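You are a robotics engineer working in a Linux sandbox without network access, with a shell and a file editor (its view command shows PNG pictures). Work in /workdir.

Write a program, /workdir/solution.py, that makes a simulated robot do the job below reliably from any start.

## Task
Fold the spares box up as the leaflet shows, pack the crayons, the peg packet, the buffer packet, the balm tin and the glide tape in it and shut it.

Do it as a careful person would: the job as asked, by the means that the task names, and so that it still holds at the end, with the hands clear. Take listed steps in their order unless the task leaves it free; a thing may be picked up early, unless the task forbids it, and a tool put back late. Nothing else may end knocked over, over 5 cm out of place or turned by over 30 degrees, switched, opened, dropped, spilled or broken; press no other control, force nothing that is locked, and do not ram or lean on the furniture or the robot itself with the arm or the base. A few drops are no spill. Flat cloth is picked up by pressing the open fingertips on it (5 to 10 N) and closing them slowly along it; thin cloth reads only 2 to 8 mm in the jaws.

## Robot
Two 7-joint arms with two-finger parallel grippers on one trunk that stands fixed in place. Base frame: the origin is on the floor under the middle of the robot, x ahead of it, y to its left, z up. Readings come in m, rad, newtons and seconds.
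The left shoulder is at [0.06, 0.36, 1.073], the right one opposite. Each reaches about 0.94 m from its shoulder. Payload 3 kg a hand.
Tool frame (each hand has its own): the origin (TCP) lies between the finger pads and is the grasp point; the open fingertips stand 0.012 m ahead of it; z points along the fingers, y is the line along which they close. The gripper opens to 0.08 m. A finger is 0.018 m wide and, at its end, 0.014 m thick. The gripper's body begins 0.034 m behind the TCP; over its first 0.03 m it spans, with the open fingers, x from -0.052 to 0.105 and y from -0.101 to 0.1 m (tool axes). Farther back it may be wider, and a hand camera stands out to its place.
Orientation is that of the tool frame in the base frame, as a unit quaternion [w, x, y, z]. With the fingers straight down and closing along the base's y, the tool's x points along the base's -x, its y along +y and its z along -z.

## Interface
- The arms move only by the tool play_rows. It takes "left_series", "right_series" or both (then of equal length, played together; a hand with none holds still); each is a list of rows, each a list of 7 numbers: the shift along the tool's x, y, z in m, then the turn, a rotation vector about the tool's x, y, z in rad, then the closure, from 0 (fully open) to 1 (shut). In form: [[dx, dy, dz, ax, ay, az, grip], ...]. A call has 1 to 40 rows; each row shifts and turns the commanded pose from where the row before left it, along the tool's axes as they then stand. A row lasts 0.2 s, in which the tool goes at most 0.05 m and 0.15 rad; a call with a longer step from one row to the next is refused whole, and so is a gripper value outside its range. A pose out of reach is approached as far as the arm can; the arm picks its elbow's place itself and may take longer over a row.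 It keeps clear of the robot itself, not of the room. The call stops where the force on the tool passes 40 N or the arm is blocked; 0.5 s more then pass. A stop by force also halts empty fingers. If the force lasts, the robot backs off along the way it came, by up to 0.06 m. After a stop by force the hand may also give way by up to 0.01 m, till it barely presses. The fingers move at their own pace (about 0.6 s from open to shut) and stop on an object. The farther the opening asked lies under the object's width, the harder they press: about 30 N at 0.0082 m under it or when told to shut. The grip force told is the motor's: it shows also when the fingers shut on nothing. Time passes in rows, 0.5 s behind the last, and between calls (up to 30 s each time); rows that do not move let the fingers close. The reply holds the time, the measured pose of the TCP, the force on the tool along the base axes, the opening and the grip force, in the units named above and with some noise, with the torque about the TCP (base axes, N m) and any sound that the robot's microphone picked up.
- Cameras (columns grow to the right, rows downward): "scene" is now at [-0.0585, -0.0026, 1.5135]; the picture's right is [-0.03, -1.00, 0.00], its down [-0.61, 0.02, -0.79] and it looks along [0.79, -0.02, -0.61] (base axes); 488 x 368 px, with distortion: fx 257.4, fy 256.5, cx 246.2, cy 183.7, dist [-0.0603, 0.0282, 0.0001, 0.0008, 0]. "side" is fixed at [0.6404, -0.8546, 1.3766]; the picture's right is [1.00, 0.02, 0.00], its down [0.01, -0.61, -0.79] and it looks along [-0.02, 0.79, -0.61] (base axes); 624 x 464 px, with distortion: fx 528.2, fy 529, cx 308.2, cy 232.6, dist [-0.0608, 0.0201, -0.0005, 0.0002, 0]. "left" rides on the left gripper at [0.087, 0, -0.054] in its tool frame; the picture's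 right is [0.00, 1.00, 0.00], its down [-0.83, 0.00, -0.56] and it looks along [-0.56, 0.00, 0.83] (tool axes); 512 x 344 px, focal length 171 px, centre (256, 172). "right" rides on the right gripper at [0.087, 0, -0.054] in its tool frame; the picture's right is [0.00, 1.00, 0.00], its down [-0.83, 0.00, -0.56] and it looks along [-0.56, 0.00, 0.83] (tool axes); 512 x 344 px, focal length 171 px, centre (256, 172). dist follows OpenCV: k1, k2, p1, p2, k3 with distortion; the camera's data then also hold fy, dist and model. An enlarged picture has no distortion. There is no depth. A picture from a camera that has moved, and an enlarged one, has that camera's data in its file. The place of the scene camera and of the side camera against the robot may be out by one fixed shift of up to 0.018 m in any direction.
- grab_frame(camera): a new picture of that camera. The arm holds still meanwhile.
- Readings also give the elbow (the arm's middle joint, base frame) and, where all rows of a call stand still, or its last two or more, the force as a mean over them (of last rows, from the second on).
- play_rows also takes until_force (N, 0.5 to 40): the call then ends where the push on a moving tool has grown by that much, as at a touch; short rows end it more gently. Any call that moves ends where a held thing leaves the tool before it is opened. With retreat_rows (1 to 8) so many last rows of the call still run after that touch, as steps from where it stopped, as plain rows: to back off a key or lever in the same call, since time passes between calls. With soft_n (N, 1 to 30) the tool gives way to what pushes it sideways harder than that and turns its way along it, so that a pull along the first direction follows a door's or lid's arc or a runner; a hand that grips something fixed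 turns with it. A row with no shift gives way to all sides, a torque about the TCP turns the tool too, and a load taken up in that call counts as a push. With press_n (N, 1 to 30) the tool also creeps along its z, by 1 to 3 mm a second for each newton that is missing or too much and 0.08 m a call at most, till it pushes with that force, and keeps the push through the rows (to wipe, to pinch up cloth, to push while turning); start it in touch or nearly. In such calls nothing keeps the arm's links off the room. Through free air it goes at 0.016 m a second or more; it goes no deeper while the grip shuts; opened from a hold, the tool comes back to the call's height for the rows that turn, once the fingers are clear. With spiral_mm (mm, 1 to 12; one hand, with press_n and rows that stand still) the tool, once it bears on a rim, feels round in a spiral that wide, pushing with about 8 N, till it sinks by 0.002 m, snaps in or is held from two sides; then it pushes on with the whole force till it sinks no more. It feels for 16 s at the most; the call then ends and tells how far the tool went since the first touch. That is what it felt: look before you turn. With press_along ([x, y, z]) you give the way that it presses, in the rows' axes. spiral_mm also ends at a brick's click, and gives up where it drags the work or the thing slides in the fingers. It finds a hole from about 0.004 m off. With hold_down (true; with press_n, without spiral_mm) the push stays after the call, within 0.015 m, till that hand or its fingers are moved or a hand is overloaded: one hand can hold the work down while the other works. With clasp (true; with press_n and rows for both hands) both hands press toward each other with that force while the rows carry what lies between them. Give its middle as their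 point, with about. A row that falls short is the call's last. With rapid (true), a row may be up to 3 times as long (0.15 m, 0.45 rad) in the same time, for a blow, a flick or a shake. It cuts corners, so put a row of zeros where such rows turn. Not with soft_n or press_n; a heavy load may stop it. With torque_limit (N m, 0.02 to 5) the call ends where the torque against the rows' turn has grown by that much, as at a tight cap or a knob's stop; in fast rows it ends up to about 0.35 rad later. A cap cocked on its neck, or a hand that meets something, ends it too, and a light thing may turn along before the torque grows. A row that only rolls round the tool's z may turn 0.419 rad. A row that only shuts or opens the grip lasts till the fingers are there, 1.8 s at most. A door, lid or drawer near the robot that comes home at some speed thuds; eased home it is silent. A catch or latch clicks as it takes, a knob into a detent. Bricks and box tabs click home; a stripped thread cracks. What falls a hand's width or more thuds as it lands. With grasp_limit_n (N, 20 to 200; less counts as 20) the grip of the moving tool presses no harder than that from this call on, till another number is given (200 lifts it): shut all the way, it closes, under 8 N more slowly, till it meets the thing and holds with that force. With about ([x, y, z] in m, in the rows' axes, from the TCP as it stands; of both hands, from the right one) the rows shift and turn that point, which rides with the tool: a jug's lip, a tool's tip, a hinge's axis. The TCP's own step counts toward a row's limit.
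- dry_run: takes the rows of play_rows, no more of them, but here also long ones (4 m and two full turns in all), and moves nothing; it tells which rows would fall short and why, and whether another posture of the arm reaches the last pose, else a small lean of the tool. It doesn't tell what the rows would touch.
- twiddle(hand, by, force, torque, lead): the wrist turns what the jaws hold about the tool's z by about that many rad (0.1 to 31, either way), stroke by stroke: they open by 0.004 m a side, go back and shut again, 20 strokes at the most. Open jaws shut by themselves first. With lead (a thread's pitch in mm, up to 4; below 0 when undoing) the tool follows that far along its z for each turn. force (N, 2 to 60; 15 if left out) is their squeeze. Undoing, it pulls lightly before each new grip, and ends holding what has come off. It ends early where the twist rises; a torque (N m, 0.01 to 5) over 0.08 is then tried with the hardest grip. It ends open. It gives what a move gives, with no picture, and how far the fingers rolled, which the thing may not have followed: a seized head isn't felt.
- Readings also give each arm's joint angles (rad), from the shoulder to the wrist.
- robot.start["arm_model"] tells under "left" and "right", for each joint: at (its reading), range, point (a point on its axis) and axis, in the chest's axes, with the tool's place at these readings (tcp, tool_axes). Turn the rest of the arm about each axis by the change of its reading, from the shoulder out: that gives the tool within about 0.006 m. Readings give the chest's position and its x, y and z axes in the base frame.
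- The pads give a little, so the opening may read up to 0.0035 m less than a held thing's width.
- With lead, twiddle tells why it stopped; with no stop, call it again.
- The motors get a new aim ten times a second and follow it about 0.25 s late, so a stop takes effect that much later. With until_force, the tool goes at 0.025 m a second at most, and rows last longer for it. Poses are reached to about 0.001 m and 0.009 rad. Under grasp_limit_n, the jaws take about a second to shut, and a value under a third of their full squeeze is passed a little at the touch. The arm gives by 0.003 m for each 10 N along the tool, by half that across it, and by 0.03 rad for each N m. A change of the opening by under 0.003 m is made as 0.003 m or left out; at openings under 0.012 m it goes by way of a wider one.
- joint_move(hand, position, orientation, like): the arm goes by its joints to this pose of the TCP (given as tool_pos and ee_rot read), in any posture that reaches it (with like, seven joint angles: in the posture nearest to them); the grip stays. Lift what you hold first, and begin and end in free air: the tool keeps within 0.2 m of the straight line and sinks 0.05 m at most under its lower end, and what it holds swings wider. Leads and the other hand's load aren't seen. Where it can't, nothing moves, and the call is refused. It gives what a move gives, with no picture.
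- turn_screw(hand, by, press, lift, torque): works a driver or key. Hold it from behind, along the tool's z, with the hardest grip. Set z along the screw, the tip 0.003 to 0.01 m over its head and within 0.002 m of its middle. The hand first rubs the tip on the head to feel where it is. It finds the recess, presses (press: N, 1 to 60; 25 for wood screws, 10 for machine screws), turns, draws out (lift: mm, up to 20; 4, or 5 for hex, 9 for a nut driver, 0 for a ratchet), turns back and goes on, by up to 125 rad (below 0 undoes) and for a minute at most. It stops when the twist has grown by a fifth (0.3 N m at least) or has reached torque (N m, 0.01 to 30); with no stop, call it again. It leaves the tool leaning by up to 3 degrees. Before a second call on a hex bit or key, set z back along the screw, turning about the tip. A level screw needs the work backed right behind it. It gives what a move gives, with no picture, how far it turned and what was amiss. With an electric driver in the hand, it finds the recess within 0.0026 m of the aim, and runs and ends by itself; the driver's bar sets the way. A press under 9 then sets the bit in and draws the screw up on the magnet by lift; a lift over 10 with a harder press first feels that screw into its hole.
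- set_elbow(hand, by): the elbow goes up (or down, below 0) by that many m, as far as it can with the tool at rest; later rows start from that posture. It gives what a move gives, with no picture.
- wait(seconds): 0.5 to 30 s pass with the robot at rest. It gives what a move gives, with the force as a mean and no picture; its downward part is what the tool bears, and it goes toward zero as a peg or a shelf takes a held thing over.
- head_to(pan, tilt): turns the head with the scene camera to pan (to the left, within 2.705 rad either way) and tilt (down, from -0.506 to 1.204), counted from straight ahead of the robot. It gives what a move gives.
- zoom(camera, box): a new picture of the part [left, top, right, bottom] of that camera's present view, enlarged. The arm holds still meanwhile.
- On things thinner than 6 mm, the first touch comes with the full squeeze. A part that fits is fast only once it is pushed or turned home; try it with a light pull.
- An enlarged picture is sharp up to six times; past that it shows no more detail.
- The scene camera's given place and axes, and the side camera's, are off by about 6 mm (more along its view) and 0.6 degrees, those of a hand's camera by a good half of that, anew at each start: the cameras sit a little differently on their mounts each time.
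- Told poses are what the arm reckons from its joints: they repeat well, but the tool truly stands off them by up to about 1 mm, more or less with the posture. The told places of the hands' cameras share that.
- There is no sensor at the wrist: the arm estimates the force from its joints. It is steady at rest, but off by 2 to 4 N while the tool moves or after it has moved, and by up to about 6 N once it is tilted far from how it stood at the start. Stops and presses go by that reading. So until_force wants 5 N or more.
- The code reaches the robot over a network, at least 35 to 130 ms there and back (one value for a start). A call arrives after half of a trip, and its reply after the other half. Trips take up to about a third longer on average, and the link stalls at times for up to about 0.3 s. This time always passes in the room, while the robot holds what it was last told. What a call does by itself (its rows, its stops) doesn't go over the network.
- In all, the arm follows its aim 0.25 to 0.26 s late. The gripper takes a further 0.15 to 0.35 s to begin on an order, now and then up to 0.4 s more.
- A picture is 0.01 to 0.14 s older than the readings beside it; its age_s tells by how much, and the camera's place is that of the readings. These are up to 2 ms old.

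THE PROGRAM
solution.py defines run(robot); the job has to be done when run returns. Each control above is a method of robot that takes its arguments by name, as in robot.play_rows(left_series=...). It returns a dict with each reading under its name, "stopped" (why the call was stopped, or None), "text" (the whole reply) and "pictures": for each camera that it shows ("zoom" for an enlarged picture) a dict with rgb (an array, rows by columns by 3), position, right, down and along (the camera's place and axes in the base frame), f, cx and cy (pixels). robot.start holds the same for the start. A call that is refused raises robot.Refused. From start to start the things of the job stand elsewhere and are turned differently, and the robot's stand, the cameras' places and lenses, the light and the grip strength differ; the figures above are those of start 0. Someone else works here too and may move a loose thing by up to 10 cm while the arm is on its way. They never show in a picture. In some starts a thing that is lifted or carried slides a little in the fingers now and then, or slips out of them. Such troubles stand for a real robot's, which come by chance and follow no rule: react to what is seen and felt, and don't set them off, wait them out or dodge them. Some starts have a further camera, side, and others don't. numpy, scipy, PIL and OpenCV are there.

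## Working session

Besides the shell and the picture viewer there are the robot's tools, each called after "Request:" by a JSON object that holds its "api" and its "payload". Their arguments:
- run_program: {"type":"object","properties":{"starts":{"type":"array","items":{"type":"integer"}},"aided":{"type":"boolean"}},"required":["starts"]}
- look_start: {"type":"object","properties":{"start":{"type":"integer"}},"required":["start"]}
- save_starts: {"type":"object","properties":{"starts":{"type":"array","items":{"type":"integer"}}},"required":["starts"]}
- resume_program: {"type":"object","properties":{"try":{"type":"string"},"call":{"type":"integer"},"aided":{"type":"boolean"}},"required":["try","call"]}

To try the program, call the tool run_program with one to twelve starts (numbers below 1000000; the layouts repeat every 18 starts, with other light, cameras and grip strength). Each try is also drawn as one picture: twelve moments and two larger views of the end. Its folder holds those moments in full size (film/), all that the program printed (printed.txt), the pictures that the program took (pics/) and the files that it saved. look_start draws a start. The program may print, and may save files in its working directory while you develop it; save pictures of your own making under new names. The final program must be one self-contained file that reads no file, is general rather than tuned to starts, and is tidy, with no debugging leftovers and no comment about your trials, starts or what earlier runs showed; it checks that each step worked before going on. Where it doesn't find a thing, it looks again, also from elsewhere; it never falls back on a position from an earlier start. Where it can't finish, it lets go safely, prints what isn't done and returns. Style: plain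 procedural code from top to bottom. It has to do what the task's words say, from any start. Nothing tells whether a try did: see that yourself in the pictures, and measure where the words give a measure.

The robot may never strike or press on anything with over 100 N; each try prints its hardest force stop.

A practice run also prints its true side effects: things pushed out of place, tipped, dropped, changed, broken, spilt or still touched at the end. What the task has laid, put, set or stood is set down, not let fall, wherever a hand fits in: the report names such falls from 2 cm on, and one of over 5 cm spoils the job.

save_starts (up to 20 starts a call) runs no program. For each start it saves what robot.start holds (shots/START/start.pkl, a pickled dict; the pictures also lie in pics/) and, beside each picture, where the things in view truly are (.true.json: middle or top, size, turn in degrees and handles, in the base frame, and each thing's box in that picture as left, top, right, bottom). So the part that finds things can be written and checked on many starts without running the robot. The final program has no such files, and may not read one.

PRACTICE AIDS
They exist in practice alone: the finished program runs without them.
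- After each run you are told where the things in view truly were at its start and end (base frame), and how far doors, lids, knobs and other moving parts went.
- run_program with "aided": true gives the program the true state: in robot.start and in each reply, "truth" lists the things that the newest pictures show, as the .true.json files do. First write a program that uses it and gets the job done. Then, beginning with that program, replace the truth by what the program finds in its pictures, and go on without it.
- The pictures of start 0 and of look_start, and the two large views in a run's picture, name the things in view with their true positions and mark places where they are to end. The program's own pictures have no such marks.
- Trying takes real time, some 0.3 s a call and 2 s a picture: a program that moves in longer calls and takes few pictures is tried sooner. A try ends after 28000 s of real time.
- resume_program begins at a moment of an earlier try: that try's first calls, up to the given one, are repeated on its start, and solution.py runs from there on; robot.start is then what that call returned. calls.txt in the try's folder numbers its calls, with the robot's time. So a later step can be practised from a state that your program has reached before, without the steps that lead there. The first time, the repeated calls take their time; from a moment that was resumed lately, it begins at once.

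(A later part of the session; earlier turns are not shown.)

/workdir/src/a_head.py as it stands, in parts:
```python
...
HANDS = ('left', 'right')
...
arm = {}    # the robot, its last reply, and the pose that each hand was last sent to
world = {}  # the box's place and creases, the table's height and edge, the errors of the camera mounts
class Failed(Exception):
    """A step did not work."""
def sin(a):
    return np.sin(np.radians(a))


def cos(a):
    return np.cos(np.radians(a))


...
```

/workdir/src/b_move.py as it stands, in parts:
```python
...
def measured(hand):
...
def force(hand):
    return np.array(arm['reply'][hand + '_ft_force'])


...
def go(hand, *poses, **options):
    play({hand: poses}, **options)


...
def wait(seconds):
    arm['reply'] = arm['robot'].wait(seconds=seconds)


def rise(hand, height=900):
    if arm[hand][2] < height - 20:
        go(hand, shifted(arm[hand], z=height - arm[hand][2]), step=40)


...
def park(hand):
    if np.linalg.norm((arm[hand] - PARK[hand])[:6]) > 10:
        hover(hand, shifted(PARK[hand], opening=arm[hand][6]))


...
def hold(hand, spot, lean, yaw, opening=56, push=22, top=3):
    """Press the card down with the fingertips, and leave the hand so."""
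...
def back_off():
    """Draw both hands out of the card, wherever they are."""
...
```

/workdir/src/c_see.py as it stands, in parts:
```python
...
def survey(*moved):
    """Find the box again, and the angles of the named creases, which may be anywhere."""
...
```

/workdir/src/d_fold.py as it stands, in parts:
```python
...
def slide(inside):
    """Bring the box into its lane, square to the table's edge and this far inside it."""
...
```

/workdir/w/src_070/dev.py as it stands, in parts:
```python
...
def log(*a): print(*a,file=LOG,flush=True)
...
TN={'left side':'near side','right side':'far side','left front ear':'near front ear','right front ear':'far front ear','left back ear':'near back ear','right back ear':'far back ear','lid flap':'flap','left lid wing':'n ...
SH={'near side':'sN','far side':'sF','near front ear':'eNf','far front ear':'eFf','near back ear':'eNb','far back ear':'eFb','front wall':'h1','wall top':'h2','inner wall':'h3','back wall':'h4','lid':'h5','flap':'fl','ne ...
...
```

Request:
{"api": "resume_program", "payload": {"try": "070_start17", "call": 370, "aided": true}}

```text
start 17: the program crashed; ended at 700 s after 1 calls; force stops 0; side effects: spares box lid is still touched; spares box right dust is still touched; picture: runs/073_start17/film.png
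truly, at the start (base frame, m): spares box middle [0.724, -0.138, 0.741], turned 12.0 degrees; crayons middle [0.616, 0.316, 0.749], turned 8.0 degrees; spares box inside top [0.723, -0.137, 0.743], turned 12.0 degrees; peg packet middle [0.777, 0.308, 0.75], turned -76.0 degrees; buffer packet middle [0.607, -0.398, 0.749], turned -118.0 degrees; balm tin middle [0.735, -0.375, 0.75], turned -75.0 degrees; glide tape middle [0.926, -0.282, 0.749], turned -57.0 degrees; spares box left front ear middle [0.628, -0.274, 0.741], turned to -0.0 degrees (shut 90.0, open 0.0); spares box left side middle [0.604, -0.164, 0.741], turned to 0.0 degrees (shut 90.0, open 0.0); spares box left lid wing middle [0.567, 0.056, 0.741], turned to 0.0 degrees (shut 90.0, open 0.0); spares box lid flap middle [0.656, 0.176, 0.741], turned to 0.0 degrees (shut 90.0, open 0.0); spares box left back ear middle [0.581, -0.055, 0.741], turned to 0.0 degrees (shut 90.0, open 0.0); spares box lid middle [0.677, 0.076, 0.741], turned to 0.0 degrees (shut 90.0, open 0.0); spares box front wall middle [0.747, -0.248, 0.741], turned to -0.0 degrees (shut 90.0, open 0.0); spares box wall top middle [0.753, -0.276, 0.741], turned to -0.0 degrees (shut 90.0, open 0.0); spares box inner wall middle [0.759, -0.304, 0.741], turned to -0.0 degrees (shut 90.0, open 0.0)
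truly, at the end (base frame, m): spares box middle [0.594, -0.119, 0.742], turned 0.0 degrees; crayons middle [0.616, 0.316, 0.749], turned 8.0 degrees; spares box inside top [0.594, -0.117, 0.743], turned 0.0 degrees; peg packet middle [0.777, 0.308, 0.75], turned -76.0 degrees; buffer packet middle [0.607, -0.398, 0.749], turned -118.0 degrees; balm tin middle [0.735, -0.375, 0.75], turned -75.0 degrees; glide tape middle [0.926, -0.282, 0.749], turned -57.0 degrees; spares box lid middle [0.593, 0.101, 0.741], turned to 0.0 degrees (shut 90.0, open 0.0); spares box right lid wing middle [0.667, 0.104, 0.75], turned to 155.6 degrees (shut 90.0, open 0.0); spares box left lid wing middle [0.481, 0.103, 0.741], turned to 0.0 degrees (shut 90.0, open 0.0); spares box back wall middle [0.593, -0.006, 0.741], turned to -0.0 degrees (shut 90.0, open 0.0); spares box lid flap middle [0.592, 0.203, 0.741], turned to 0.1 degrees (shut 90.0, open 0.0); spares box left back ear middle [0.525, -0.034, 0.767], turned to 85.8 degrees (shut 90.0, open 0.0); spares box right back ear middle [0.661, -0.033, 0.767], turned to 86.7 degrees (shut 90.0, open 0.0); spares box left side middle [0.497, -0.119, 0.767], turned to 89.7 degrees (shut 90.0, open 0.0); spares box right side middle [0.69, -0.118, 0.767], turned to 89.8 degrees (shut 90.0, open 0.0)
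truly, parts that move: spares box left front ear turns from 90 (shut) to 0 (open) degrees: -0 at the start, -0 to -0 on the way, -0 at the end; spares box left side turns from 90 (shut) to 0 (open) degrees: 0 at the start, 0 to 89.7 on the way, 89.7 at the end; spares box left lid wing turns from 90 (shut) to 0 (open) degrees: 0 at the start, 0 to 0 on the way, 0 at the end; spares box lid flap turns from 90 (shut) to 0 (open) degrees: 0 at the start, 0 to 0.1 on the way, 0.1 at the end; spares box left back ear turns from 90 (shut) to 0 (open) degrees: 0 at the start, 0 to 85.8 on the way, 85.8 at the end; spares box lid turns from 90 (shut) to 0 (open) degrees: 0 at the start, 0 to 0 on the way, 0 at the end; spares box front wall turns from 90 (shut) to 0 (open) degrees: -0 at the start, -0 to -0 on the way, -0 at the end; spares box wall top turns from 90 (shut) to 0 (open) degrees: -0 at the start, -0 to -0 on the way, -0 at the end
Traceback (most recent call last):
  File "solution.py", line 1254, in run
    try: dev_run()
         ~~~~~~~^^
  File "solution.py", line 1247, in dev_run
    st(k); time.sleep(1)
    ~~^^^
  File "solution.py", line 1243, in st
    b=D['T']['spares box'][1]; log(tag,r['time_s'],np.array(b['centre'])*1000,b['yaw'],np.array(r['right_ft_force']),np.array(r['left_ft_force']),r['text'][-150:].replace('\n',' ') if tag==0 else '')
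                                       ~^^^^^^^^^^
KeyError: 'time_s'
```

```bash
cd /workdir; ./N $(ls runs | tail -1) 0 999 250
```

```text
700.0
```

View /workdir/runs/072_start17/z0.png

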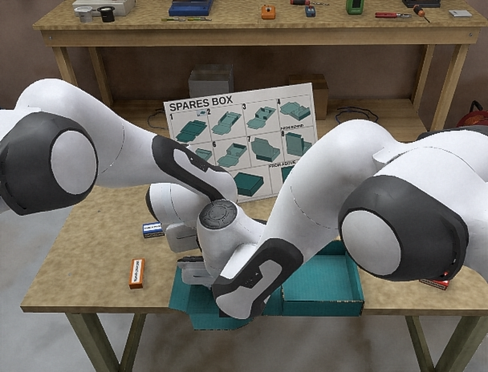

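```bash
cd /workdir; sed -i "s/log(tag,r\['time_s'\],np.array(b\['centre'\])\*1000,b\['yaw'\],np.array(r\['right_ft_force'\]),np.array(r\['left_ft_force'\]),/log(tag,np.array(b['centre'])*1000,b['yaw'],/" solution.py; tail -16 solution.py | head -8
```

```text
    def st(tag):
        r=arm['robot'].grab_frame(camera='right')
        b=D['T']['spares box'][1]; log(tag,np.array(b['centre'])*1000,b['yaw'],r['text'][-150:].replace('\n',' ') if tag==0 else '')
    arm.update({h:measured(h) for h in HANDS}); D['n']=370
    log(robot_start_time())
    for k in range(4):
        st(k); time.sleep(1)
    arm['reply']=arm['robot'].play_rows(left_series=[[0,0,0,0,0,0,1]]*3); st('rows')
```

Request:
{"api": "resume_program", "payload": {"try": "070_start17", "call": 370, "aided": true}}

```text
start 17: the program ran to its end; ended at 708 s after 8 calls; force stops 0; side effects: spares box lid is still touched; spares box right dust is still touched; picture: runs/074_start17/film.png
truly, at the start (base frame, m): spares box middle [0.724, -0.138, 0.741], turned 12.0 degrees; crayons middle [0.616, 0.316, 0.749], turned 8.0 degrees; spares box inside top [0.723, -0.137, 0.743], turned 12.0 degrees; peg packet middle [0.777, 0.308, 0.75], turned -76.0 degrees; buffer packet middle [0.607, -0.398, 0.749], turned -118.0 degrees; balm tin middle [0.735, -0.375, 0.75], turned -75.0 degrees; glide tape middle [0.926, -0.282, 0.749], turned -57.0 degrees; spares box left front ear middle [0.628, -0.274, 0.741], turned to -0.0 degrees (shut 90.0, open 0.0); spares box left side middle [0.604, -0.164, 0.741], turned to 0.0 degrees (shut 90.0, open 0.0); spares box left lid wing middle [0.567, 0.056, 0.741], turned to 0.0 degrees (shut 90.0, open 0.0); spares box lid flap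 middle [0.656, 0.176, 0.741], turned to 0.0 degrees (shut 90.0, open 0.0); spares box left back ear middle [0.581, -0.055, 0.741], turned to 0.0 degrees (shut 90.0, open 0.0); spares box lid middle [0.677, 0.076, 0.741], turned to 0.0 degrees (shut 90.0, open 0.0); spares box front wall middle [0.747, -0.248, 0.741], turned to -0.0 degrees (shut 90.0, open 0.0); spares box wall top middle [0.753, -0.276, 0.741], turned to -0.0 degrees (shut 90.0, open 0.0); spares box inner wall middle [0.759, -0.304, 0.741], turned to -0.0 degrees (shut 90.0, open 0.0)
truly, at the end (base frame, m): spares box middle [0.578, -0.12, 0.742], turned -3.0 degrees; crayons middle [0.616, 0.316, 0.749], turned 8.0 degrees; spares box inside top [0.578, -0.118, 0.743], turned -3.0 degrees; peg packet middle [0.777, 0.308, 0.75], turned -76.0 degrees; buffer packet middle [0.607, -0.398, 0.749], turned -118.0 degrees; balm tin middle [0.735, -0.375, 0.75], turned -75.0 degrees; glide tape middle [0.926, -0.282, 0.749], turned -57.0 degrees; spares box lid middle [0.59, 0.099, 0.741], turned to 0.3 degrees (shut 90.0, open 0.0); spares box right lid wing middle [0.665, 0.098, 0.75], turned to 153.0 degrees (shut 90.0, open 0.0); spares box back wall middle [0.584, -0.007, 0.742], turned to -0.4 degrees (shut 90.0, open 0.0); spares box left lid wing middle [0.479, 0.109, 0.742], turned to 0.0 degrees (shut 90.0, open 0.0); spares box lid flap middle [0.596, 0.202, 0.742], turned to 0.3 degrees (shut 90.0, open 0.0); spares box left back ear middle [0.515, -0.03, 0.767], turned to 85.7 degrees (shut 90.0, open 0.0); spares box right back ear middle [0.651, -0.039, 0.767], turned to 86.6 degrees (shut 90.0, open 0.0); spares box left side middle [0.481, -0.114, 0.767], turned to 89.7 degrees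 (shut 90.0, open 0.0); spares box right side middle [0.674, -0.125, 0.767], turned to 89.7 degrees (shut 90.0, open 0.0)
truly, parts that move: spares box left front ear turns from 90 (shut) to 0 (open) degrees: -0 at the start, -0 to -0 on the way, -0 at the end; spares box left side turns from 90 (shut) to 0 (open) degrees: 0 at the start, 0 to 89.7 on the way, 89.7 at the end; spares box left lid wing turns from 90 (shut) to 0 (open) degrees: 0 at the start, 0 to 0 on the way, 0 at the end; spares box lid flap turns from 90 (shut) to 0 (open) degrees: 0 at the start, 0 to 0.3 on the way, 0.3 at the end; spares box left back ear turns from 90 (shut) to 0 (open) degrees: 0 at the start, 0 to 85.8 on the way, 85.7 at the end; spares box lid turns from 90 (shut) to 0 (open) degrees: 0 at the start, 0 to 0.3 on the way, 0.3 at the end; spares box front wall turns from 90 (shut) to 0 (open) degrees: -0 at the start, -0 to -0 on the way, -0 at the end; spares box wall top turns from 90 (shut) to 0 (open) degrees: -0 at the start, -0 to -0 on the way, -0 at the end
```

```bash
cd /workdir; ./N $(ls runs | tail -1) 0 999 250; cat runs/$(ls runs | tail -1)/calls.txt | tail -9
```

```text
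700.0
0 [594 -119 742] 0.0 taken
1 [594 -119 742] 0.0 
2 [578 -120 742] -3.0 
3 [578 -120 742] -3.0 
.#375 L z18.0 w0.0 q[8 46 11 99 14 40 -174] F [-1 -1 4] [0 0 0] wF153 eNb86 eFb87 sN90 sF90
rows [578 -120 742] -3.0 
.#377 wait F [-1 -1 4] [0 0 0] 
wait [578 -120 742] -3.0 
370 700.0 s play_rows
371 700.1 s grab_frame
372 701.1 s grab_frame
373 702.7 s grab_frame
374 703.8 s grab_frame
375 705.9 s play_rows
376 706.0 s grab_frame
377 707.5 s wait
378 707.6 s grab_frame
```

```bash
cd /workdir; ./R 070_start17 'far wing' half <<'EOF'
arm.update({h:measured(h) for h in HANDS}); D['n']=370
back_off(); survey(); park('left')
rng=np.random.default_rng(0)
for skew in (0,6,0,6):
    spikes=0; t0=time.time(); need=True
    for k in range(16):
        try:
            if need:
                hold('right',(-15,208),(15*cos(skew),15*sin(skew)),skew,70); base=arm['right'].copy(); need=False
            go('right',*[base+[0,0,0,0,0,a,0] for a in (0.3,0.6,0.9,0.6,0.3,0,-0.3,-0.6,-0.9,-0.6,-0.3,0)])
            wait(6)
            if arm['reply']['stopped']: raise Failed(arm['reply']['stopped'])
            if force('right')[2]<8: raise Failed('slack')
        except Failed as e:
            log('SPIKE',skew,k,e); spikes+=1; back_off(); survey(); park('left'); need=True
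    log('RESULT',skew,spikes,time.time()-t0); rise('right'); survey(); park('left')
EOF
```

```text
070_start17 337
```

Request:
{"api": "resume_program", "payload": {"try": "070_start17", "call": 370, "aided": true}}

```text
start 17: the program ran to its end; ended at 1413 s after 200 calls; force stops 0; side effects: none; picture: runs/075_start17/film.png
truly, at the start (base frame, m): spares box middle [0.724, -0.138, 0.741], turned 12.0 degrees; crayons middle [0.616, 0.316, 0.749], turned 8.0 degrees; spares box inside top [0.723, -0.137, 0.743], turned 12.0 degrees; peg packet middle [0.777, 0.308, 0.75], turned -76.0 degrees; buffer packet middle [0.607, -0.398, 0.749], turned -118.0 degrees; balm tin middle [0.735, -0.375, 0.75], turned -75.0 degrees; glide tape middle [0.926, -0.282, 0.749], turned -57.0 degrees; spares box left front ear middle [0.628, -0.274, 0.741], turned to -0.0 degrees (shut 90.0, open 0.0); spares box left side middle [0.604, -0.164, 0.741], turned to 0.0 degrees (shut 90.0, open 0.0); spares box left lid wing middle [0.567, 0.056, 0.741], turned to 0.0 degrees (shut 90.0, open 0.0); spares box lid flap middle [0.656, 0.176, 0.741], turned to 0.0 degrees (shut 90.0, open 0.0); spares box left back ear middle [0.581, -0.055, 0.741], turned to 0.0 degrees (shut 90.0, open 0.0); spares box lid middle [0.677, 0.076, 0.741], turned to 0.0 degrees (shut 90.0, open 0.0); spares box front wall middle [0.747, -0.248, 0.741], turned to -0.0 degrees (shut 90.0, open 0.0); spares box wall top middle [0.753, -0.276, 0.741], turned to -0.0 degrees (shut 90.0, open 0.0); spares box inner wall middle [0.759, -0.304, 0.741], turned to -0.0 degrees (shut 90.0, open 0.0)
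truly, at the end (base frame, m): spares box middle [0.587, -0.123, 0.742], turned 1.0 degrees; crayons middle [0.616, 0.316, 0.749], turned 8.0 degrees; spares box inside top [0.587, -0.121, 0.743], turned 1.0 degrees; peg packet middle [0.777, 0.308, 0.75], turned -76.0 degrees; buffer packet middle [0.607, -0.398, 0.749], turned -118.0 degrees; balm tin middle [0.735, -0.375, 0.75], turned -75.0 degrees; glide tape middle [0.926, -0.282, 0.749], turned -57.0 degrees; spares box wall top middle [0.589, -0.206, 0.793], turned to 79.0 degrees (shut 90.0, open 0.0); spares box right front ear middle [0.656, -0.205, 0.768], turned to 89.6 degrees (shut 90.0, open 0.0); spares box front wall middle [0.589, -0.21, 0.767], turned to 89.5 degrees (shut 90.0, open 0.0); spares box inner wall middle [0.589, -0.202, 0.769], turned to 100.0 degrees (shut 90.0, open 0.0); spares box left front ear middle [0.521, -0.207, 0.768], turned to 89.6 degrees (shut 90.0, open 0.0); spares box right side middle [0.684, -0.121, 0.767], turned to 88.8 degrees (shut 90.0, open 0.0); spares box left side middle [0.49, -0.125, 0.767], turned to 88.8 degrees (shut 90.0, open 0.0); spares box right back ear middle [0.654, -0.036, 0.768], turned to 86.5 degrees (shut 90.0, open 0.0); spares box left back ear middle [0.517, -0.039, 0.768], turned to 85.7 degrees (shut 90.0, open 0.0)
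truly, parts that move: spares box left front ear turns from 90 (shut) to 0 (open) degrees: -0 at the start, -0 to 89.6 on the way, 89.6 at the end; spares box left side turns from 90 (shut) to 0 (open) degrees: 0 at the start, 0 to 89.7 on the way, 88.8 at the end; spares box left lid wing turns from 90 (shut) to 0 (open) degrees: 0 at the start, 0 to 0 on the way, 0 at the end; spares box lid flap turns from 90 (shut) to 0 (open) degrees: 0 at the start, 0 to 0.1 on the way, 0.1 at the end; spares box left back ear turns from 90 (shut) to 0 (open) degrees: 0 at the start, 0 to 85.8 on the way, 85.7 at the end; spares box lid turns from 90 (shut) to 0 (open) degrees: 0 at the start, 0 to 0 on the way, 0 at the end; spares box front wall turns from 90 (shut) to 0 (open) degrees: -0 at the start, -0 to 89.6 on the way, 89.5 at the end; spares box wall top turns from 90 (shut) to 0 (open) degrees: -0 at the start, -0 to 79 on the way, 79 at the end
```

```bash
cd /workdir; ./M 'SPIKE|RESULT|SEE|FAILED' 150
```

```text
== runs/075_start17
SEE #381 True 606/713 0s [ 590.6 -121.4 0.7] err[-0.5 -1.5 -0.1] sN=90 sF=90 eNf=90 eFf=90 eNb=86(-3) eFb=87(-3) h1=90(+3) h2=79 h3=100 wF=88(-68) in=
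RESULT 0 0 235.63318181037903
SEE #428 True 555/684 1s [ 589.2 -121.7 0.7] err[-0.9 -1. -0.1] sN=89 sF=89 eNf=90 eFf=90 eNb=86(-3) eFb=87(-3) h1=90(+3) h2=79 h3=100 wF=88(-61) in=6
RESULT 6 0 236.05139327049255
SEE #475 True 558/679 1s [ 587.7 -122.8 0.8] err[-1.1 -1.3 -0.1] sN=89 sF=89 eNf=90 eFf=90 eNb=86(-3) eFb=87(-3) h1=90(+3) h2=79 h3=100 wF=88(-60) in=
RESULT 0 0 216.1209602355957
SEE #522 True 550/680 0s [ 587.1 -122.6 0.9] err[-1.3 -0.7 -0.2] sN=89 sF=89 eNf=90 eFf=90 eNb=86 eFb=87 h1=90(+4) h2=79 h3=100 wF=88(-59) in=67
RESULT 6 0 216.51430821418762
SEE #569 True 570/677 0s [ 585.9 -123.7 1.1] err[-1.3 -0.9 -0.1] sN=89 sF=89 eNf=90 eFf=90 eNb=86(-3) eFb=86 h1=90(+4) h2=79 h3=100 wF=88(-58) in=66
```

```bash
cd /workdir; ./R 070_start17 'far wing' half <<'EOF'
arm.update({h:measured(h) for h in HANDS}); D['n']=370
back_off(); world['far wing']=88; survey()
need=True
for k in range(14):
    try:
        if need:
            park('left'); hold('right',(0,-5),(-2,10),100,56,26)
            hold('left',(-15,215),(15,0),0,70,12); base=arm['left'].copy(); need=False; s0=0
        s1=2.0*(-1)**k
        def P(s): 
            a=s+world['yaw']; return np.r_[base[:3],15*cos(a),15*sin(a),a,70]
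        go('left',*map(P,np.linspace(s0,s1,120))); s0=s1
        log('X',k,measured('left'),force('left'),force('right'))
        if force('right')[2]<8: raise Failed('slack')
    except Failed as e:
        log('SPIKE',k,e,measured('left')); back_off(); survey(); need=True
back_off(); survey()
EOF
```

```text
070_start17 337
```

Request:
{"api": "resume_program", "payload": {"try": "070_start17", "call": 370, "aided": true}}

```text
start 17: the program ran to its end; ended at 1136 s after 81 calls; force stops 0; side effects: none; picture: runs/076_start17/film.png
truly, at the start (base frame, m): spares box middle [0.724, -0.138, 0.741], turned 12.0 degrees; crayons middle [0.616, 0.316, 0.749], turned 8.0 degrees; spares box inside top [0.723, -0.137, 0.743], turned 12.0 degrees; peg packet middle [0.777, 0.308, 0.75], turned -76.0 degrees; buffer packet middle [0.607, -0.398, 0.749], turned -118.0 degrees; balm tin middle [0.735, -0.375, 0.75], turned -75.0 degrees; glide tape middle [0.926, -0.282, 0.749], turned -57.0 degrees; spares box left front ear middle [0.628, -0.274, 0.741], turned to -0.0 degrees (shut 90.0, open 0.0); spares box left side middle [0.604, -0.164, 0.741], turned to 0.0 degrees (shut 90.0, open 0.0); spares box left lid wing middle [0.567, 0.056, 0.741], turned to 0.0 degrees (shut 90.0, open 0.0); spares box lid flap middle [0.656, 0.176, 0.741], turned to 0.0 degrees (shut 90.0, open 0.0); spares box left back ear middle [0.581, -0.055, 0.741], turned to 0.0 degrees (shut 90.0, open 0.0); spares box lid middle [0.677, 0.076, 0.741], turned to 0.0 degrees (shut 90.0, open 0.0); spares box front wall middle [0.747, -0.248, 0.741], turned to -0.0 degrees (shut 90.0, open 0.0); spares box wall top middle [0.753, -0.276, 0.741], turned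 to -0.0 degrees (shut 90.0, open 0.0); spares box inner wall middle [0.759, -0.304, 0.741], turned to -0.0 degrees (shut 90.0, open 0.0)
truly, at the end (base frame, m): spares box middle [0.591, -0.122, 0.742], turned 1.0 degrees; crayons middle [0.616, 0.316, 0.749], turned 8.0 degrees; spares box inside top [0.591, -0.121, 0.743], turned 1.0 degrees; peg packet middle [0.777, 0.308, 0.75], turned -76.0 degrees; buffer packet middle [0.607, -0.398, 0.749], turned -118.0 degrees; balm tin middle [0.735, -0.375, 0.75], turned -75.0 degrees; glide tape middle [0.926, -0.282, 0.749], turned -57.0 degrees; spares box wall top middle [0.592, -0.206, 0.793], turned to 79.0 degrees (shut 90.0, open 0.0); spares box right front ear middle [0.66, -0.204, 0.768], turned to 89.9 degrees (shut 90.0, open 0.0); spares box right lid wing middle [0.68, 0.102, 0.761], turned to 87.8 degrees (shut 90.0, open 0.0); spares box front wall middle [0.592, -0.209, 0.767], turned to 89.6 degrees (shut 90.0, open 0.0); spares box inner wall middle [0.592, -0.202, 0.769], turned to 100.0 degrees (shut 90.0, open 0.0); spares box lid middle [0.587, 0.097, 0.741], turned to 0.0 degrees (shut 90.0, open 0.0); spares box left front ear middle [0.524, -0.207, 0.768], turned to 89.6 degrees (shut 90.0, open 0.0); spares box lid flap middle [0.586, 0.199, 0.742], turned to 0.1 degrees (shut 90.0, open 0.0); spares box right side middle [0.688, -0.121, 0.767], turned to 88.6 degrees (shut 90.0, open 0.0)
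truly, parts that move: spares box left front ear turns from 90 (shut) to 0 (open) degrees: -0 at the start, -0 to 89.6 on the way, 89.6 at the end; spares box left side turns from 90 (shut) to 0 (open) degrees: 0 at the start, 0 to 89.7 on the way, 89 at the end; spares box left lid wing turns from 90 (shut) to 0 (open) degrees: 0 at the start, 0 to 0 on the way, 0 at the end; spares box lid flap turns from 90 (shut) to 0 (open) degrees: 0 at the start, 0 to 0.1 on the way, 0.1 at the end; spares box left back ear turns from 90 (shut) to 0 (open) degrees: 0 at the start, 0 to 85.8 on the way, 85.7 at the end; spares box lid turns from 90 (shut) to 0 (open) degrees: 0 at the start, 0 to 0 on the way, 0 at the end; spares box front wall turns from 90 (shut) to 0 (open) degrees: -0 at the start, -0 to 89.6 on the way, 89.6 at the end; spares box wall top turns from 90 (shut) to 0 (open) degrees: -0 at the start, -0 to 79 on the way, 79 at the end
```

```bash
cd /workdir; ./M 'SPIKE|^X|SEE|FAILED' 150
```

```text
== runs/076_start17
SEE #381 True 678/709 0s [ 590.6 -121.4 0.7] err[-0.5 -1.5 -0.1] sN=90 sF=90 eNf=90 eFf=90 eNb=86(-4) eFb=87(-3) h1=90(+3) h2=79 h3=100 wF=88 in=70
X 0 [569.7 93.7 757.1 15.3 0.3 2.3 70.4] [ 4.3 -1.2 10.8] [-1.4 1.1 23.4]
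X 1 [567.9 93.5 757. 14.9 -0.4 -0.6 70.4] [-1.5 0.3 12.5] [-0.9 1.3 23.2]
X 2 [569.6 93.8 756.9 15.5 0.5 2.7 70.4] [ 3.4 -0.7 11.7] [-1. 1.2 23.5]
X 3 [567.6 93.7 756.7 15.3 -0.4 -0.5 70.4] [-1.5 -1. 11.3] [-0.7 1.4 23.5]
X 4 [569.6 93.7 756.9 15.2 0.3 2.5 70.6] [ 3.9 1.1 10.1] [-0.6 1.4 23.4]
X 5 [567.8 93.6 757.1 15.1 -0.4 -0.3 70.4] [-1.6 -1.1 11.7] [-0.2 1.7 23.1]
X 6 [569.6 93.9 757. 15.5 0.3 2.4 70.4] [ 3.2 -1.7 9.9] [-0.7 1.7 23.3]
X 7 [567.6 93.7 757. 15.3 -0.4 -0.5 70.4] [-1.4 -2.5 12.2] [-0.1 1.7 23.2]
X 8 [569.8 94. 757.1 15.3 0.3 2.5 70.6] [ 4.4 -0.4 9.5] [-0.5 1.6 23.4]
X 9 [567.5 93.6 757. 15.2 -0.4 -0.6 70.4] [-1.8 -0.8 11.1] [-0.2 1.8 23.2]
X 10 [569.6 93.9 757.1 15.4 0.4 2.7 70.4] [ 4.7 -1.8 11.1] [-0.3 1.7 23.5]
X 11 [567.7 93.7 756.9 15.3 -0.2 -0.1 70.4] [-1.8 -0.5 12.7] [ 0.1 2. 23.1]
X 12 [569.6 93.9 756.9 15.5 0.5 2.7 70.6] [ 2.7 1.7 10.6] [-0.3 1.7 23.3]
X 13 [567.8 93.6 756.8 15.2 -0.4 -0.2 70.4] [-2.3 -2.6 12. ] [ 0.1 1.8 22.9]
SEE #451 True 632/665 0s [ 589.6 -123.1 0.8] err[-1.1 -0.6 -0.1] sN=89 sF=89 eNf=90 eFf=90 eNb=86(-3) eFb=87 h1=90(+3) h2=79 h3=100 wF=88 in=69
```

```bash
cd /workdir; ./R 070_start17 'far wing' half <<'EOF'
arm.update({h:measured(h) for h in HANDS}); D['n']=370
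last=None
for k in range(36):
    r=arm['robot'].r.grab_frame(camera='right')
    s=' '.join(f"{SH[m]}{t['now']:.1f}" for t in r['truth'] for m in [TN.get(t['name'][11:],t['name'][11:])] if m in SH)+' '+str([(t['centre'],t['yaw'],t.get('tilt')) for t in r['truth'] if t['name'] in('spares box','spares box lid')])+str(np.array(r['pictures']['right']['position'])*1000)
    if s!=last: log(k,s)
    last=s
EOF
```

```text
070_start17 337
```

Request:
{"api": "resume_program", "payload": {"try": "070_start17", "call": 370, "aided": true}}

```text
start 17: the program crashed; ended at 700 s after 1 calls; force stops 0; side effects: spares box lid is still touched; spares box right dust is still touched; picture: runs/077_start17/film.png
truly, at the start (base frame, m): spares box middle [0.724, -0.138, 0.741], turned 12.0 degrees; crayons middle [0.616, 0.316, 0.749], turned 8.0 degrees; spares box inside top [0.723, -0.137, 0.743], turned 12.0 degrees; peg packet middle [0.777, 0.308, 0.75], turned -76.0 degrees; buffer packet middle [0.607, -0.398, 0.749], turned -118.0 degrees; balm tin middle [0.735, -0.375, 0.75], turned -75.0 degrees; glide tape middle [0.926, -0.282, 0.749], turned -57.0 degrees; spares box left front ear middle [0.628, -0.274, 0.741], turned to -0.0 degrees (shut 90.0, open 0.0); spares box left side middle [0.604, -0.164, 0.741], turned to 0.0 degrees (shut 90.0, open 0.0); spares box left lid wing middle [0.567, 0.056, 0.741], turned to 0.0 degrees (shut 90.0, open 0.0); spares box lid flap middle [0.656, 0.176, 0.741], turned to 0.0 degrees (shut 90.0, open 0.0); spares box left back ear middle [0.581, -0.055, 0.741], turned to 0.0 degrees (shut 90.0, open 0.0); spares box lid middle [0.677, 0.076, 0.741], turned to 0.0 degrees (shut 90.0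, open 0.0); spares box front wall middle [0.747, -0.248, 0.741], turned to -0.0 degrees (shut 90.0, open 0.0); spares box wall top middle [0.753, -0.276, 0.741], turned to -0.0 degrees (shut 90.0, open 0.0); spares box inner wall middle [0.759, -0.304, 0.741], turned to -0.0 degrees (shut 90.0, open 0.0)
truly, at the end (base frame, m): spares box middle [0.594, -0.119, 0.742], turned 0.0 degrees; crayons middle [0.616, 0.316, 0.749], turned 8.0 degrees; spares box inside top [0.594, -0.117, 0.743], turned 0.0 degrees; peg packet middle [0.777, 0.308, 0.75], turned -76.0 degrees; buffer packet middle [0.607, -0.398, 0.749], turned -118.0 degrees; balm tin middle [0.735, -0.375, 0.75], turned -75.0 degrees; glide tape middle [0.926, -0.282, 0.749], turned -57.0 degrees; spares box lid middle [0.593, 0.101, 0.741], turned to 0.0 degrees (shut 90.0, open 0.0); spares box right lid wing middle [0.667, 0.104, 0.75], turned to 155.6 degrees (shut 90.0, open 0.0); spares box left lid wing middle [0.481, 0.103, 0.741], turned to 0.0 degrees (shut 90.0, open 0.0); spares box back wall middle [0.593, -0.006, 0.741], turned to -0.0 degrees (shut 90.0, open 0.0); spares box lid flap middle [0.592, 0.203, 0.741], turned to 0.1 degrees (shut 90.0, open 0.0); spares box left back ear middle [0.525, -0.034, 0.767], turned to 85.8 degrees (shut 90.0, open 0.0); spares box right back ear middle [0.661, -0.033, 0.767], turned to 86.7 degrees (shut 90.0, open 0.0); spares box left side middle [0.497, -0.119, 0.767], turned to 89.7 degrees (shut 90.0, open 0.0); spares box right side middle [0.69, -0.118, 0.767], turned to 89.8 degrees (shut 90.0, open 0.0)
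truly, parts that move: spares box left front ear turns from 90 (shut) to 0 (open) degrees: -0 at the start, -0 to -0 on the way, -0 at the end; spares box left side turns from 90 (shut) to 0 (open) degrees: 0 at the start, 0 to 89.7 on the way, 89.7 at the end; spares box left lid wing turns from 90 (shut) to 0 (open) degrees: 0 at the start, 0 to 0 on the way, 0 at the end; spares box lid flap turns from 90 (shut) to 0 (open) degrees: 0 at the start, 0 to 0.1 on the way, 0.1 at the end; spares box left back ear turns from 90 (shut) to 0 (open) degrees: 0 at the start, 0 to 85.8 on the way, 85.8 at the end; spares box lid turns from 90 (shut) to 0 (open) degrees: 0 at the start, 0 to 0 on the way, 0 at the end; spares box front wall turns from 90 (shut) to 0 (open) degrees: -0 at the start, -0 to -0 on the way, -0 at the end; spares box wall top turns from 90 (shut) to 0 (open) degrees: -0 at the start, -0 to -0 on the way, -0 at the end
Traceback (most recent call last):
  File "solution.py", line 1252, in run
    try: dev_run()
         ~~~~~~~^^
  File "solution.py", line 1245, in dev_run
    s=' '.join(f"{SH[m]}{t['now']:.1f}" for t in r['truth'] for m in [TN.get(t['name'][11:],t['name'][11:])] if m in SH)+' '+str([(t['centre'],t['yaw'],t.get('tilt')) for t in r['truth'] if t['name'] in('spares box','spares box lid')])+str(np.array(r['pictures']['right']['position'])*1000)
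                                                                                                                                               ~^^^^^^^
KeyError: 'yaw'
```

```bash
cd /workdir; ./M . 220 | tail -40; tail -3 runs/$(ls runs | tail -1)/calls.txt; ls runs/$(ls runs | tail -1)/pics | head -4
```

```text
== runs/077_start17
369 689.1 s play_rows
370 700.0 s play_rows
371 700.1 s grab_frame
422_right.json
422_right.png
```

```bash
cd /workdir; sed -i "s/(t\['centre'\],t\['yaw'\],t.get('tilt'))/(t['centre'],t.get('yaw'),t.get('tilt'))/" solution.py
```

```text
(no output)
```

Request:
{"api": "resume_program", "payload": {"try": "070_start17", "call": 370, "aided": true}}

```text
start 17: the program ran to its end; ended at 703 s after 36 calls; force stops 0; side effects: spares box lid is still touched; spares box right dust is still touched; picture: runs/078_start17/film.png
truly, at the start (base frame, m): spares box middle [0.724, -0.138, 0.741], turned 12.0 degrees; crayons middle [0.616, 0.316, 0.749], turned 8.0 degrees; spares box inside top [0.723, -0.137, 0.743], turned 12.0 degrees; peg packet middle [0.777, 0.308, 0.75], turned -76.0 degrees; buffer packet middle [0.607, -0.398, 0.749], turned -118.0 degrees; balm tin middle [0.735, -0.375, 0.75], turned -75.0 degrees; glide tape middle [0.926, -0.282, 0.749], turned -57.0 degrees; spares box left front ear middle [0.628, -0.274, 0.741], turned to -0.0 degrees (shut 90.0, open 0.0); spares box left side middle [0.604, -0.164, 0.741], turned to 0.0 degrees (shut 90.0, open 0.0); spares box left lid wing middle [0.567, 0.056, 0.741], turned to 0.0 degrees (shut 90.0, open 0.0); spares box lid flap middle [0.656, 0.176, 0.741], turned to 0.0 degrees (shut 90.0, open 0.0); spares box left back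 ear middle [0.581, -0.055, 0.741], turned to 0.0 degrees (shut 90.0, open 0.0); spares box lid middle [0.677, 0.076, 0.741], turned to 0.0 degrees (shut 90.0, open 0.0); spares box front wall middle [0.747, -0.248, 0.741], turned to -0.0 degrees (shut 90.0, open 0.0); spares box wall top middle [0.753, -0.276, 0.741], turned to -0.0 degrees (shut 90.0, open 0.0); spares box inner wall middle [0.759, -0.304, 0.741], turned to -0.0 degrees (shut 90.0, open 0.0)
truly, at the end (base frame, m): spares box middle [0.578, -0.12, 0.742], turned -3.0 degrees; crayons middle [0.616, 0.316, 0.749], turned 8.0 degrees; spares box inside top [0.578, -0.118, 0.743], turned -3.0 degrees; peg packet middle [0.777, 0.308, 0.75], turned -76.0 degrees; buffer packet middle [0.607, -0.398, 0.749], turned -118.0 degrees; balm tin middle [0.735, -0.375, 0.75], turned -75.0 degrees; glide tape middle [0.926, -0.282, 0.749], turned -57.0 degrees; spares box lid middle [0.59, 0.099, 0.741], turned to 0.3 degrees (shut 90.0, open 0.0); spares box right lid wing middle [0.665, 0.098, 0.75], turned to 153.0 degrees (shut 90.0, open 0.0); spares box back wall middle [0.584, -0.008, 0.742], turned to -0.4 degrees (shut 90.0, open 0.0); spares box left lid wing middle [0.479, 0.109, 0.742], turned to 0.0 degrees (shut 90.0, open 0.0); spares box lid flap middle [0.596, 0.202, 0.742], turned to 0.3 degrees (shut 90.0, open 0.0); spares box left back ear middle [0.515, -0.03, 0.767], turned to 85.7 degrees (shut 90.0, open 0.0); spares box right back ear middle [0.651, -0.039, 0.767], turned to 86.6 degrees (shut 90.0, open 0.0); spares box left side middle [0.481, -0.114, 0.767], turned to 89.7 degrees (shut 90.0, open 0.0); spares box right side middle [0.674, -0.125, 0.767], turned to 89.8 degrees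 (shut 90.0, open 0.0)
truly, parts that move: spares box left front ear turns from 90 (shut) to 0 (open) degrees: -0 at the start, -0 to -0 on the way, -0 at the end; spares box left side turns from 90 (shut) to 0 (open) degrees: 0 at the start, 0 to 89.7 on the way, 89.7 at the end; spares box left lid wing turns from 90 (shut) to 0 (open) degrees: 0 at the start, 0 to 0 on the way, 0 at the end; spares box lid flap turns from 90 (shut) to 0 (open) degrees: 0 at the start, 0 to 0.3 on the way, 0.3 at the end; spares box left back ear turns from 90 (shut) to 0 (open) degrees: 0 at the start, 0 to 85.8 on the way, 85.7 at the end; spares box lid turns from 90 (shut) to 0 (open) degrees: 0 at the start, 0 to 0.3 on the way, 0.3 at the end; spares box front wall turns from 90 (shut) to 0 (open) degrees: -0 at the start, -0 to -0 on the way, -0 at the end; spares box wall top turns from 90 (shut) to 0 (open) degrees: -0 at the start, -0 to -0 on the way, -0 at the end
```

```bash
cd /workdir; ./M . 220 | tail -30; tail -3 runs/$(ls runs | tail -1)/calls.txt
```

```text
== runs/078_start17
0 h50.0 wF155.6 wN0.0 h4-0.0 fl0.1 eNb85.8 eFb86.7 sN89.7 sF89.8 [([0.594, -0.119, 0.742], 0.0, 0), ([0.593, 0.101, 0.741], None, None)][475.6 87.3 784.9]
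26 h50.3 wF153.1 h4-0.4 wN0.0 fl0.3 eNb85.7 eFb86.6 sN89.7 sF89.8 [([0.578, -0.12, 0.742], -3.0, 0), ([0.591, 0.099, 0.741], None, None)][476.3 87.7 786.5]
27 h50.3 wF153.0 h4-0.4 wN0.0 fl0.3 eNb85.7 eFb86.6 sN89.7 sF89.8 [([0.578, -0.12, 0.742], -3.0, 0), ([0.59, 0.099, 0.741], None, None)][476.4 87.3 785.4]
28 h50.3 wF153.0 h4-0.4 wN0.0 fl0.3 eNb85.7 eFb86.6 sN89.7 sF89.8 [([0.578, -0.12, 0.742], -3.0, 0), ([0.59, 0.099, 0.741], None, None)][476.5 87.1 785.4]
29 h50.3 wF153.0 h4-0.4 wN0.0 fl0.3 eNb85.7 eFb86.6 sN89.7 sF89.8 [([0.578, -0.12, 0.742], -3.0, 0), ([0.59, 0.099, 0.741], None, None)][476.8 86.9 785.5]
30 h50.3 wF153.0 h4-0.4 wN0.0 fl0.3 eNb85.7 eFb86.6 sN89.7 sF89.8 [([0.578, -0.12, 0.742], -3.0, 0), ([0.59, 0.099, 0.741], None, None)][476.8 86.9 785.4]
31 h50.3 wF153.0 h4-0.4 wN0.0 fl0.3 eNb85.7 eFb86.6 sN89.7 sF89.8 [([0.578, -0.12, 0.742], -3.0, 0), ([0.59, 0.099, 0.741], None, None)][476.7 86.8 785.4]
34 h50.3 wF153.0 h4-0.4 wN0.0 fl0.3 eNb85.7 eFb86.6 sN89.7 sF89.8 [([0.578, -0.12, 0.742], -3.0, 0), ([0.59, 0.099, 0.741], None, None)][476.7 86.8 785.3]
35 h50.3 wF153.0 h4-0.4 wN0.0 fl0.3 eNb85.7 eFb86.6 sN89.7 sF89.8 [([0.578, -0.12, 0.742], -3.0, 0), ([0.59, 0.099, 0.741], None, None)][476.7 86.9 785.4]
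404 702.5 s grab_frame
405 702.5 s grab_frame
406 702.6 s grab_frame
```

```bash
cd /workdir; ./N 070_start3 300 325 150 | grep -E "SEE|hold"; grep -m1 "STEP folding the far wing" runs/070_start3/log.txt | grep -o -E "'edge[^:]*': [-0-9.]+"; for s in 0 10 17; do grep -m1 "STEP folding the far wing" runs/070_start$s/log.txt | grep -o -E "'edge[^:]*': [-0-9.]+" | tr '\n' ' '; echo; done
cat > w/glitch.py <<'EOF'
arm.update({h:measured(h) for h in HANDS}); D['n']=323
back_off(); survey()
for name,cfg in CFG:
    t=0
    try:
        slide(75); park('left'); hold('right',*cfg)
        for t in range(0,40,8):
            wait(8)
            if arm['reply']['stopped']: raise Failed(arm['reply']['stopped'])
            if force('right')[2]<8: raise Failed('slack')
        log('RESULT ok',name,force('right')); rise('right')
    except Failed as e:
        log('RESULT SPIKE',name,t,e); back_off()
    survey()
EOF
(echo "CFG=[('A',((-15,208),(15,0),0,70))]*8"; cat w/glitch.py) | ./R 070_start3 'far wing' half
```

```text
SEE #314 True 665/723 0s [596.2 -120.1 -0 ] err[0 -1.3 0.1] sN=90 sF=91 eNf=90 eFf=90 eNb=86 eFb=87 h1=90(+4) h2=80 h3=99 wF=22 in=75
CHECK right hold 266 275
.#319 fold_far_wing>hold R z17.5 w70.1 q[42 46 -1 101 -23 24 62] F [-1 -0 -0] [-1 1 -1] 
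.#320 fold_far_wing>hold R z8.0 w70.1 q[42 47 -1 100 -24 23 62] F [-1 -0 -0] [-0 0 0] 
.#321 fold_far_wing>hold R z4.8 w70.1 q[42 47 -1 100 -24 22 63] F [-1 -0 -0] [-1 -1 13] 
.#322 fold_far_wing>hold R z4.7 w70.1 q[42 47 -2 100 -24 22 63] F [-1 -0 -0] [0 -0 17] 
.#323 fold_far_wing>hold R z4.7 w70.1 q[42 47 -2 100 -24 22 63] F [-1 -0 -0] [-1 -2 21] 
'edge': 520.716
'edge y': -97.295
'edge turn': 0.12
'edge': 522.43 'edge y': -82.184 'edge turn': 0.184 
'edge': 521.236 'edge y': -142.146 'edge turn': -0.124 
'edge': 520.149 'edge y': -139.886 'edge turn': 0.015 
070_start3 299
```

Request:
{"api": "resume_program", "payload": {"try": "070_start3", "call": 323, "aided": true}}

```text
start 3: the program ran to its end; ended at 1144 s after 167 calls; force stops 0; side effects: none; picture: runs/079_start3/film.png
truly, at the start (base frame, m): spares box middle [0.704, -0.096, 0.741], turned 10.0 degrees; crayons middle [0.773, 0.361, 0.749], turned -9.0 degrees; spares box inside top [0.703, -0.094, 0.743], turned 10.0 degrees; peg packet middle [0.825, 0.271, 0.75], turned -44.0 degrees; buffer packet middle [0.599, -0.388, 0.749], turned -117.0 degrees; balm tin middle [0.735, -0.393, 0.75], turned -52.0 degrees; glide tape middle [0.938, -0.289, 0.749], turned -115.0 degrees; spares box lid flap middle [0.648, 0.221, 0.741], turned to 0.0 degrees (shut 90.0, open 0.0); spares box lid middle [0.666, 0.12, 0.741], turned to 0.0 degrees (shut 90.0, open 0.0); spares box left front ear middle [0.603, -0.228, 0.741], turned to -0.0 degrees (shut 90.0, open 0.0); spares box left lid wing middle [0.555, 0.104, 0.741], turned to 0.0 degrees (shut 90.0, open 0.0); spares box right lid wing middle [0.776, 0.142, 0.741], turned to 0.0 degrees (shut 90.0, open 0.0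); spares box back wall middle [0.684, 0.015, 0.741], turned to -0.0 degrees (shut 90.0, open 0.0); spares box inner wall middle [0.733, -0.263, 0.741], turned to -0.0 degrees (shut 90.0, open 0.0); spares box wall top middle [0.728, -0.235, 0.741], turned to -0.0 degrees (shut 90.0, open 0.0); spares box front wall middle [0.723, -0.207, 0.741], turned to -0.0 degrees (shut 90.0, open 0.0)
truly, at the end (base frame, m): spares box middle [0.588, -0.125, 0.742], turned 1.0 degrees; crayons middle [0.773, 0.361, 0.749], turned -9.0 degrees; spares box inside top [0.588, -0.123, 0.743], turned 1.0 degrees; peg packet middle [0.825, 0.271, 0.75], turned -44.0 degrees; buffer packet middle [0.599, -0.388, 0.749], turned -117.0 degrees; balm tin middle [0.735, -0.393, 0.75], turned -52.0 degrees; glide tape middle [0.938, -0.289, 0.749], turned -115.0 degrees; spares box wall top middle [0.589, -0.208, 0.793], turned to 79.8 degrees (shut 90.0, open 0.0); spares box right front ear middle [0.655, -0.208, 0.767], turned to 89.6 degrees (shut 90.0, open 0.0); spares box front wall middle [0.589, -0.212, 0.767], turned to 89.5 degrees (shut 90.0, open 0.0); spares box inner wall middle [0.588, -0.205, 0.769], turned to 99.3 degrees (shut 90.0, open 0.0); spares box right lid wing middle [0.695, 0.099, 0.749], turned to 21.5 degrees (shut 90.0, open 0.0); spares box lid middle [0.585, 0.094, 0.741], turned to 0.0 degrees (shut 90.0, open 0.0); spares box left front ear middle [0.521, -0.209, 0.767], turned to 89.6 degrees (shut 90.0, open 0.0); spares box lid flap middle [0.584, 0.197, 0.742], turned to 0.1 degrees (shut 90.0, open 0.0); spares box right side middle [0.684, -0.124, 0.767], turned to 90.7 degrees (shut 90.0, open 0.0)
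truly, parts that move: spares box lid flap turns from 90 (shut) to 0 (open) degrees: 0 at the start, 0 to 0.1 on the way, 0.1 at the end; spares box lid turns from 90 (shut) to 0 (open) degrees: 0 at the start, 0 to 2.2 on the way, 0 at the end; spares box left front ear turns from 90 (shut) to 0 (open) degrees: -0 at the start, -40.3 to 146.3 on the way, 89.6 at the end; spares box left lid wing turns from 90 (shut) to 0 (open) degrees: 0 at the start, 0 to 0 on the way, 0 at the end; spares box right lid wing turns from 90 (shut) to 0 (open) degrees: 0 at the start, 0 to 47.3 on the way, 21.5 at the end; spares box back wall turns from 90 (shut) to 0 (open) degrees: -0 at the start, -0.5 to 1.1 on the way, -0 at the end; spares box inner wall turns from 90 (shut) to 0 (open) degrees: -0 at the start, -0 to 109.1 on the way, 99.3 at the end; spares box wall top turns from 90 (shut) to 0 (open) degrees: -0 at the start, -0.1 to 98.3 on the way, 79.8 at the end
```

```bash
cd /workdir; ./M 'RESULT|SEE' 80
```

```text
== runs/079_start3
SEE #330 True 698/739 0s [ 593. -121.2 0.3] err[ 0.3 -1.5 0.1] sN=90 sF=91 eNf=9
RESULT ok A [-0.7 -0.3 20.5]
SEE #350 True 662/719 0s [ 592.5 -121.5 0.3] err[ 0.1 -1.2 0. ] sN=90 sF=91 eNf=
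RESULT ok A [-1.3 0.1 21.3]
SEE #370 True 665/721 0s [ 591.9 -122.6 0.4] err[ 0.2 -1.7 0.1] sN=90 sF=91 eNf=
RESULT ok A [-0.3 -1.8 21.7]
SEE #390 True 659/715 0s [ 590.9 -122.7 0.4] err[-0.3 -1.3 -0. ] sN=90 sF=91 eNf
RESULT ok A [ 0. -1.2 21.3]
SEE #410 True 663/719 0s [ 590.5 -123.4 0.5] err[ 0.3 -1.4 0.1] sN=90 sF=91 eNf=
RESULT ok A [ 0.9 -0.1 19.6]
SEE #430 True 659/716 0s [ 589.5 -124.2 0.6] err[ 0. -1.4 0.1] sN=90 sF=91 eNf=9
RESULT ok A [-1.1 -0.1 21.7]
SEE #450 True 659/715 0s [ 589.3 -124.6 0.6] err[ 0.2 -1.2 0. ] sN=90 sF=91 eNf=
RESULT ok A [-0.1 0.7 21.5]
SEE #470 True 662/718 0s [ 588.6 -125.7 0.7] err[ 0.4 -1.6 0.1] sN=90 sF=91 eNf=
RESULT ok A [-0.1 0.6 21.6]
SEE #490 True 669/720 0s [ 587.7 -126.3 0.8] err[-0. -1.4 0.1] sN=90 sF=91 eNf=9
```

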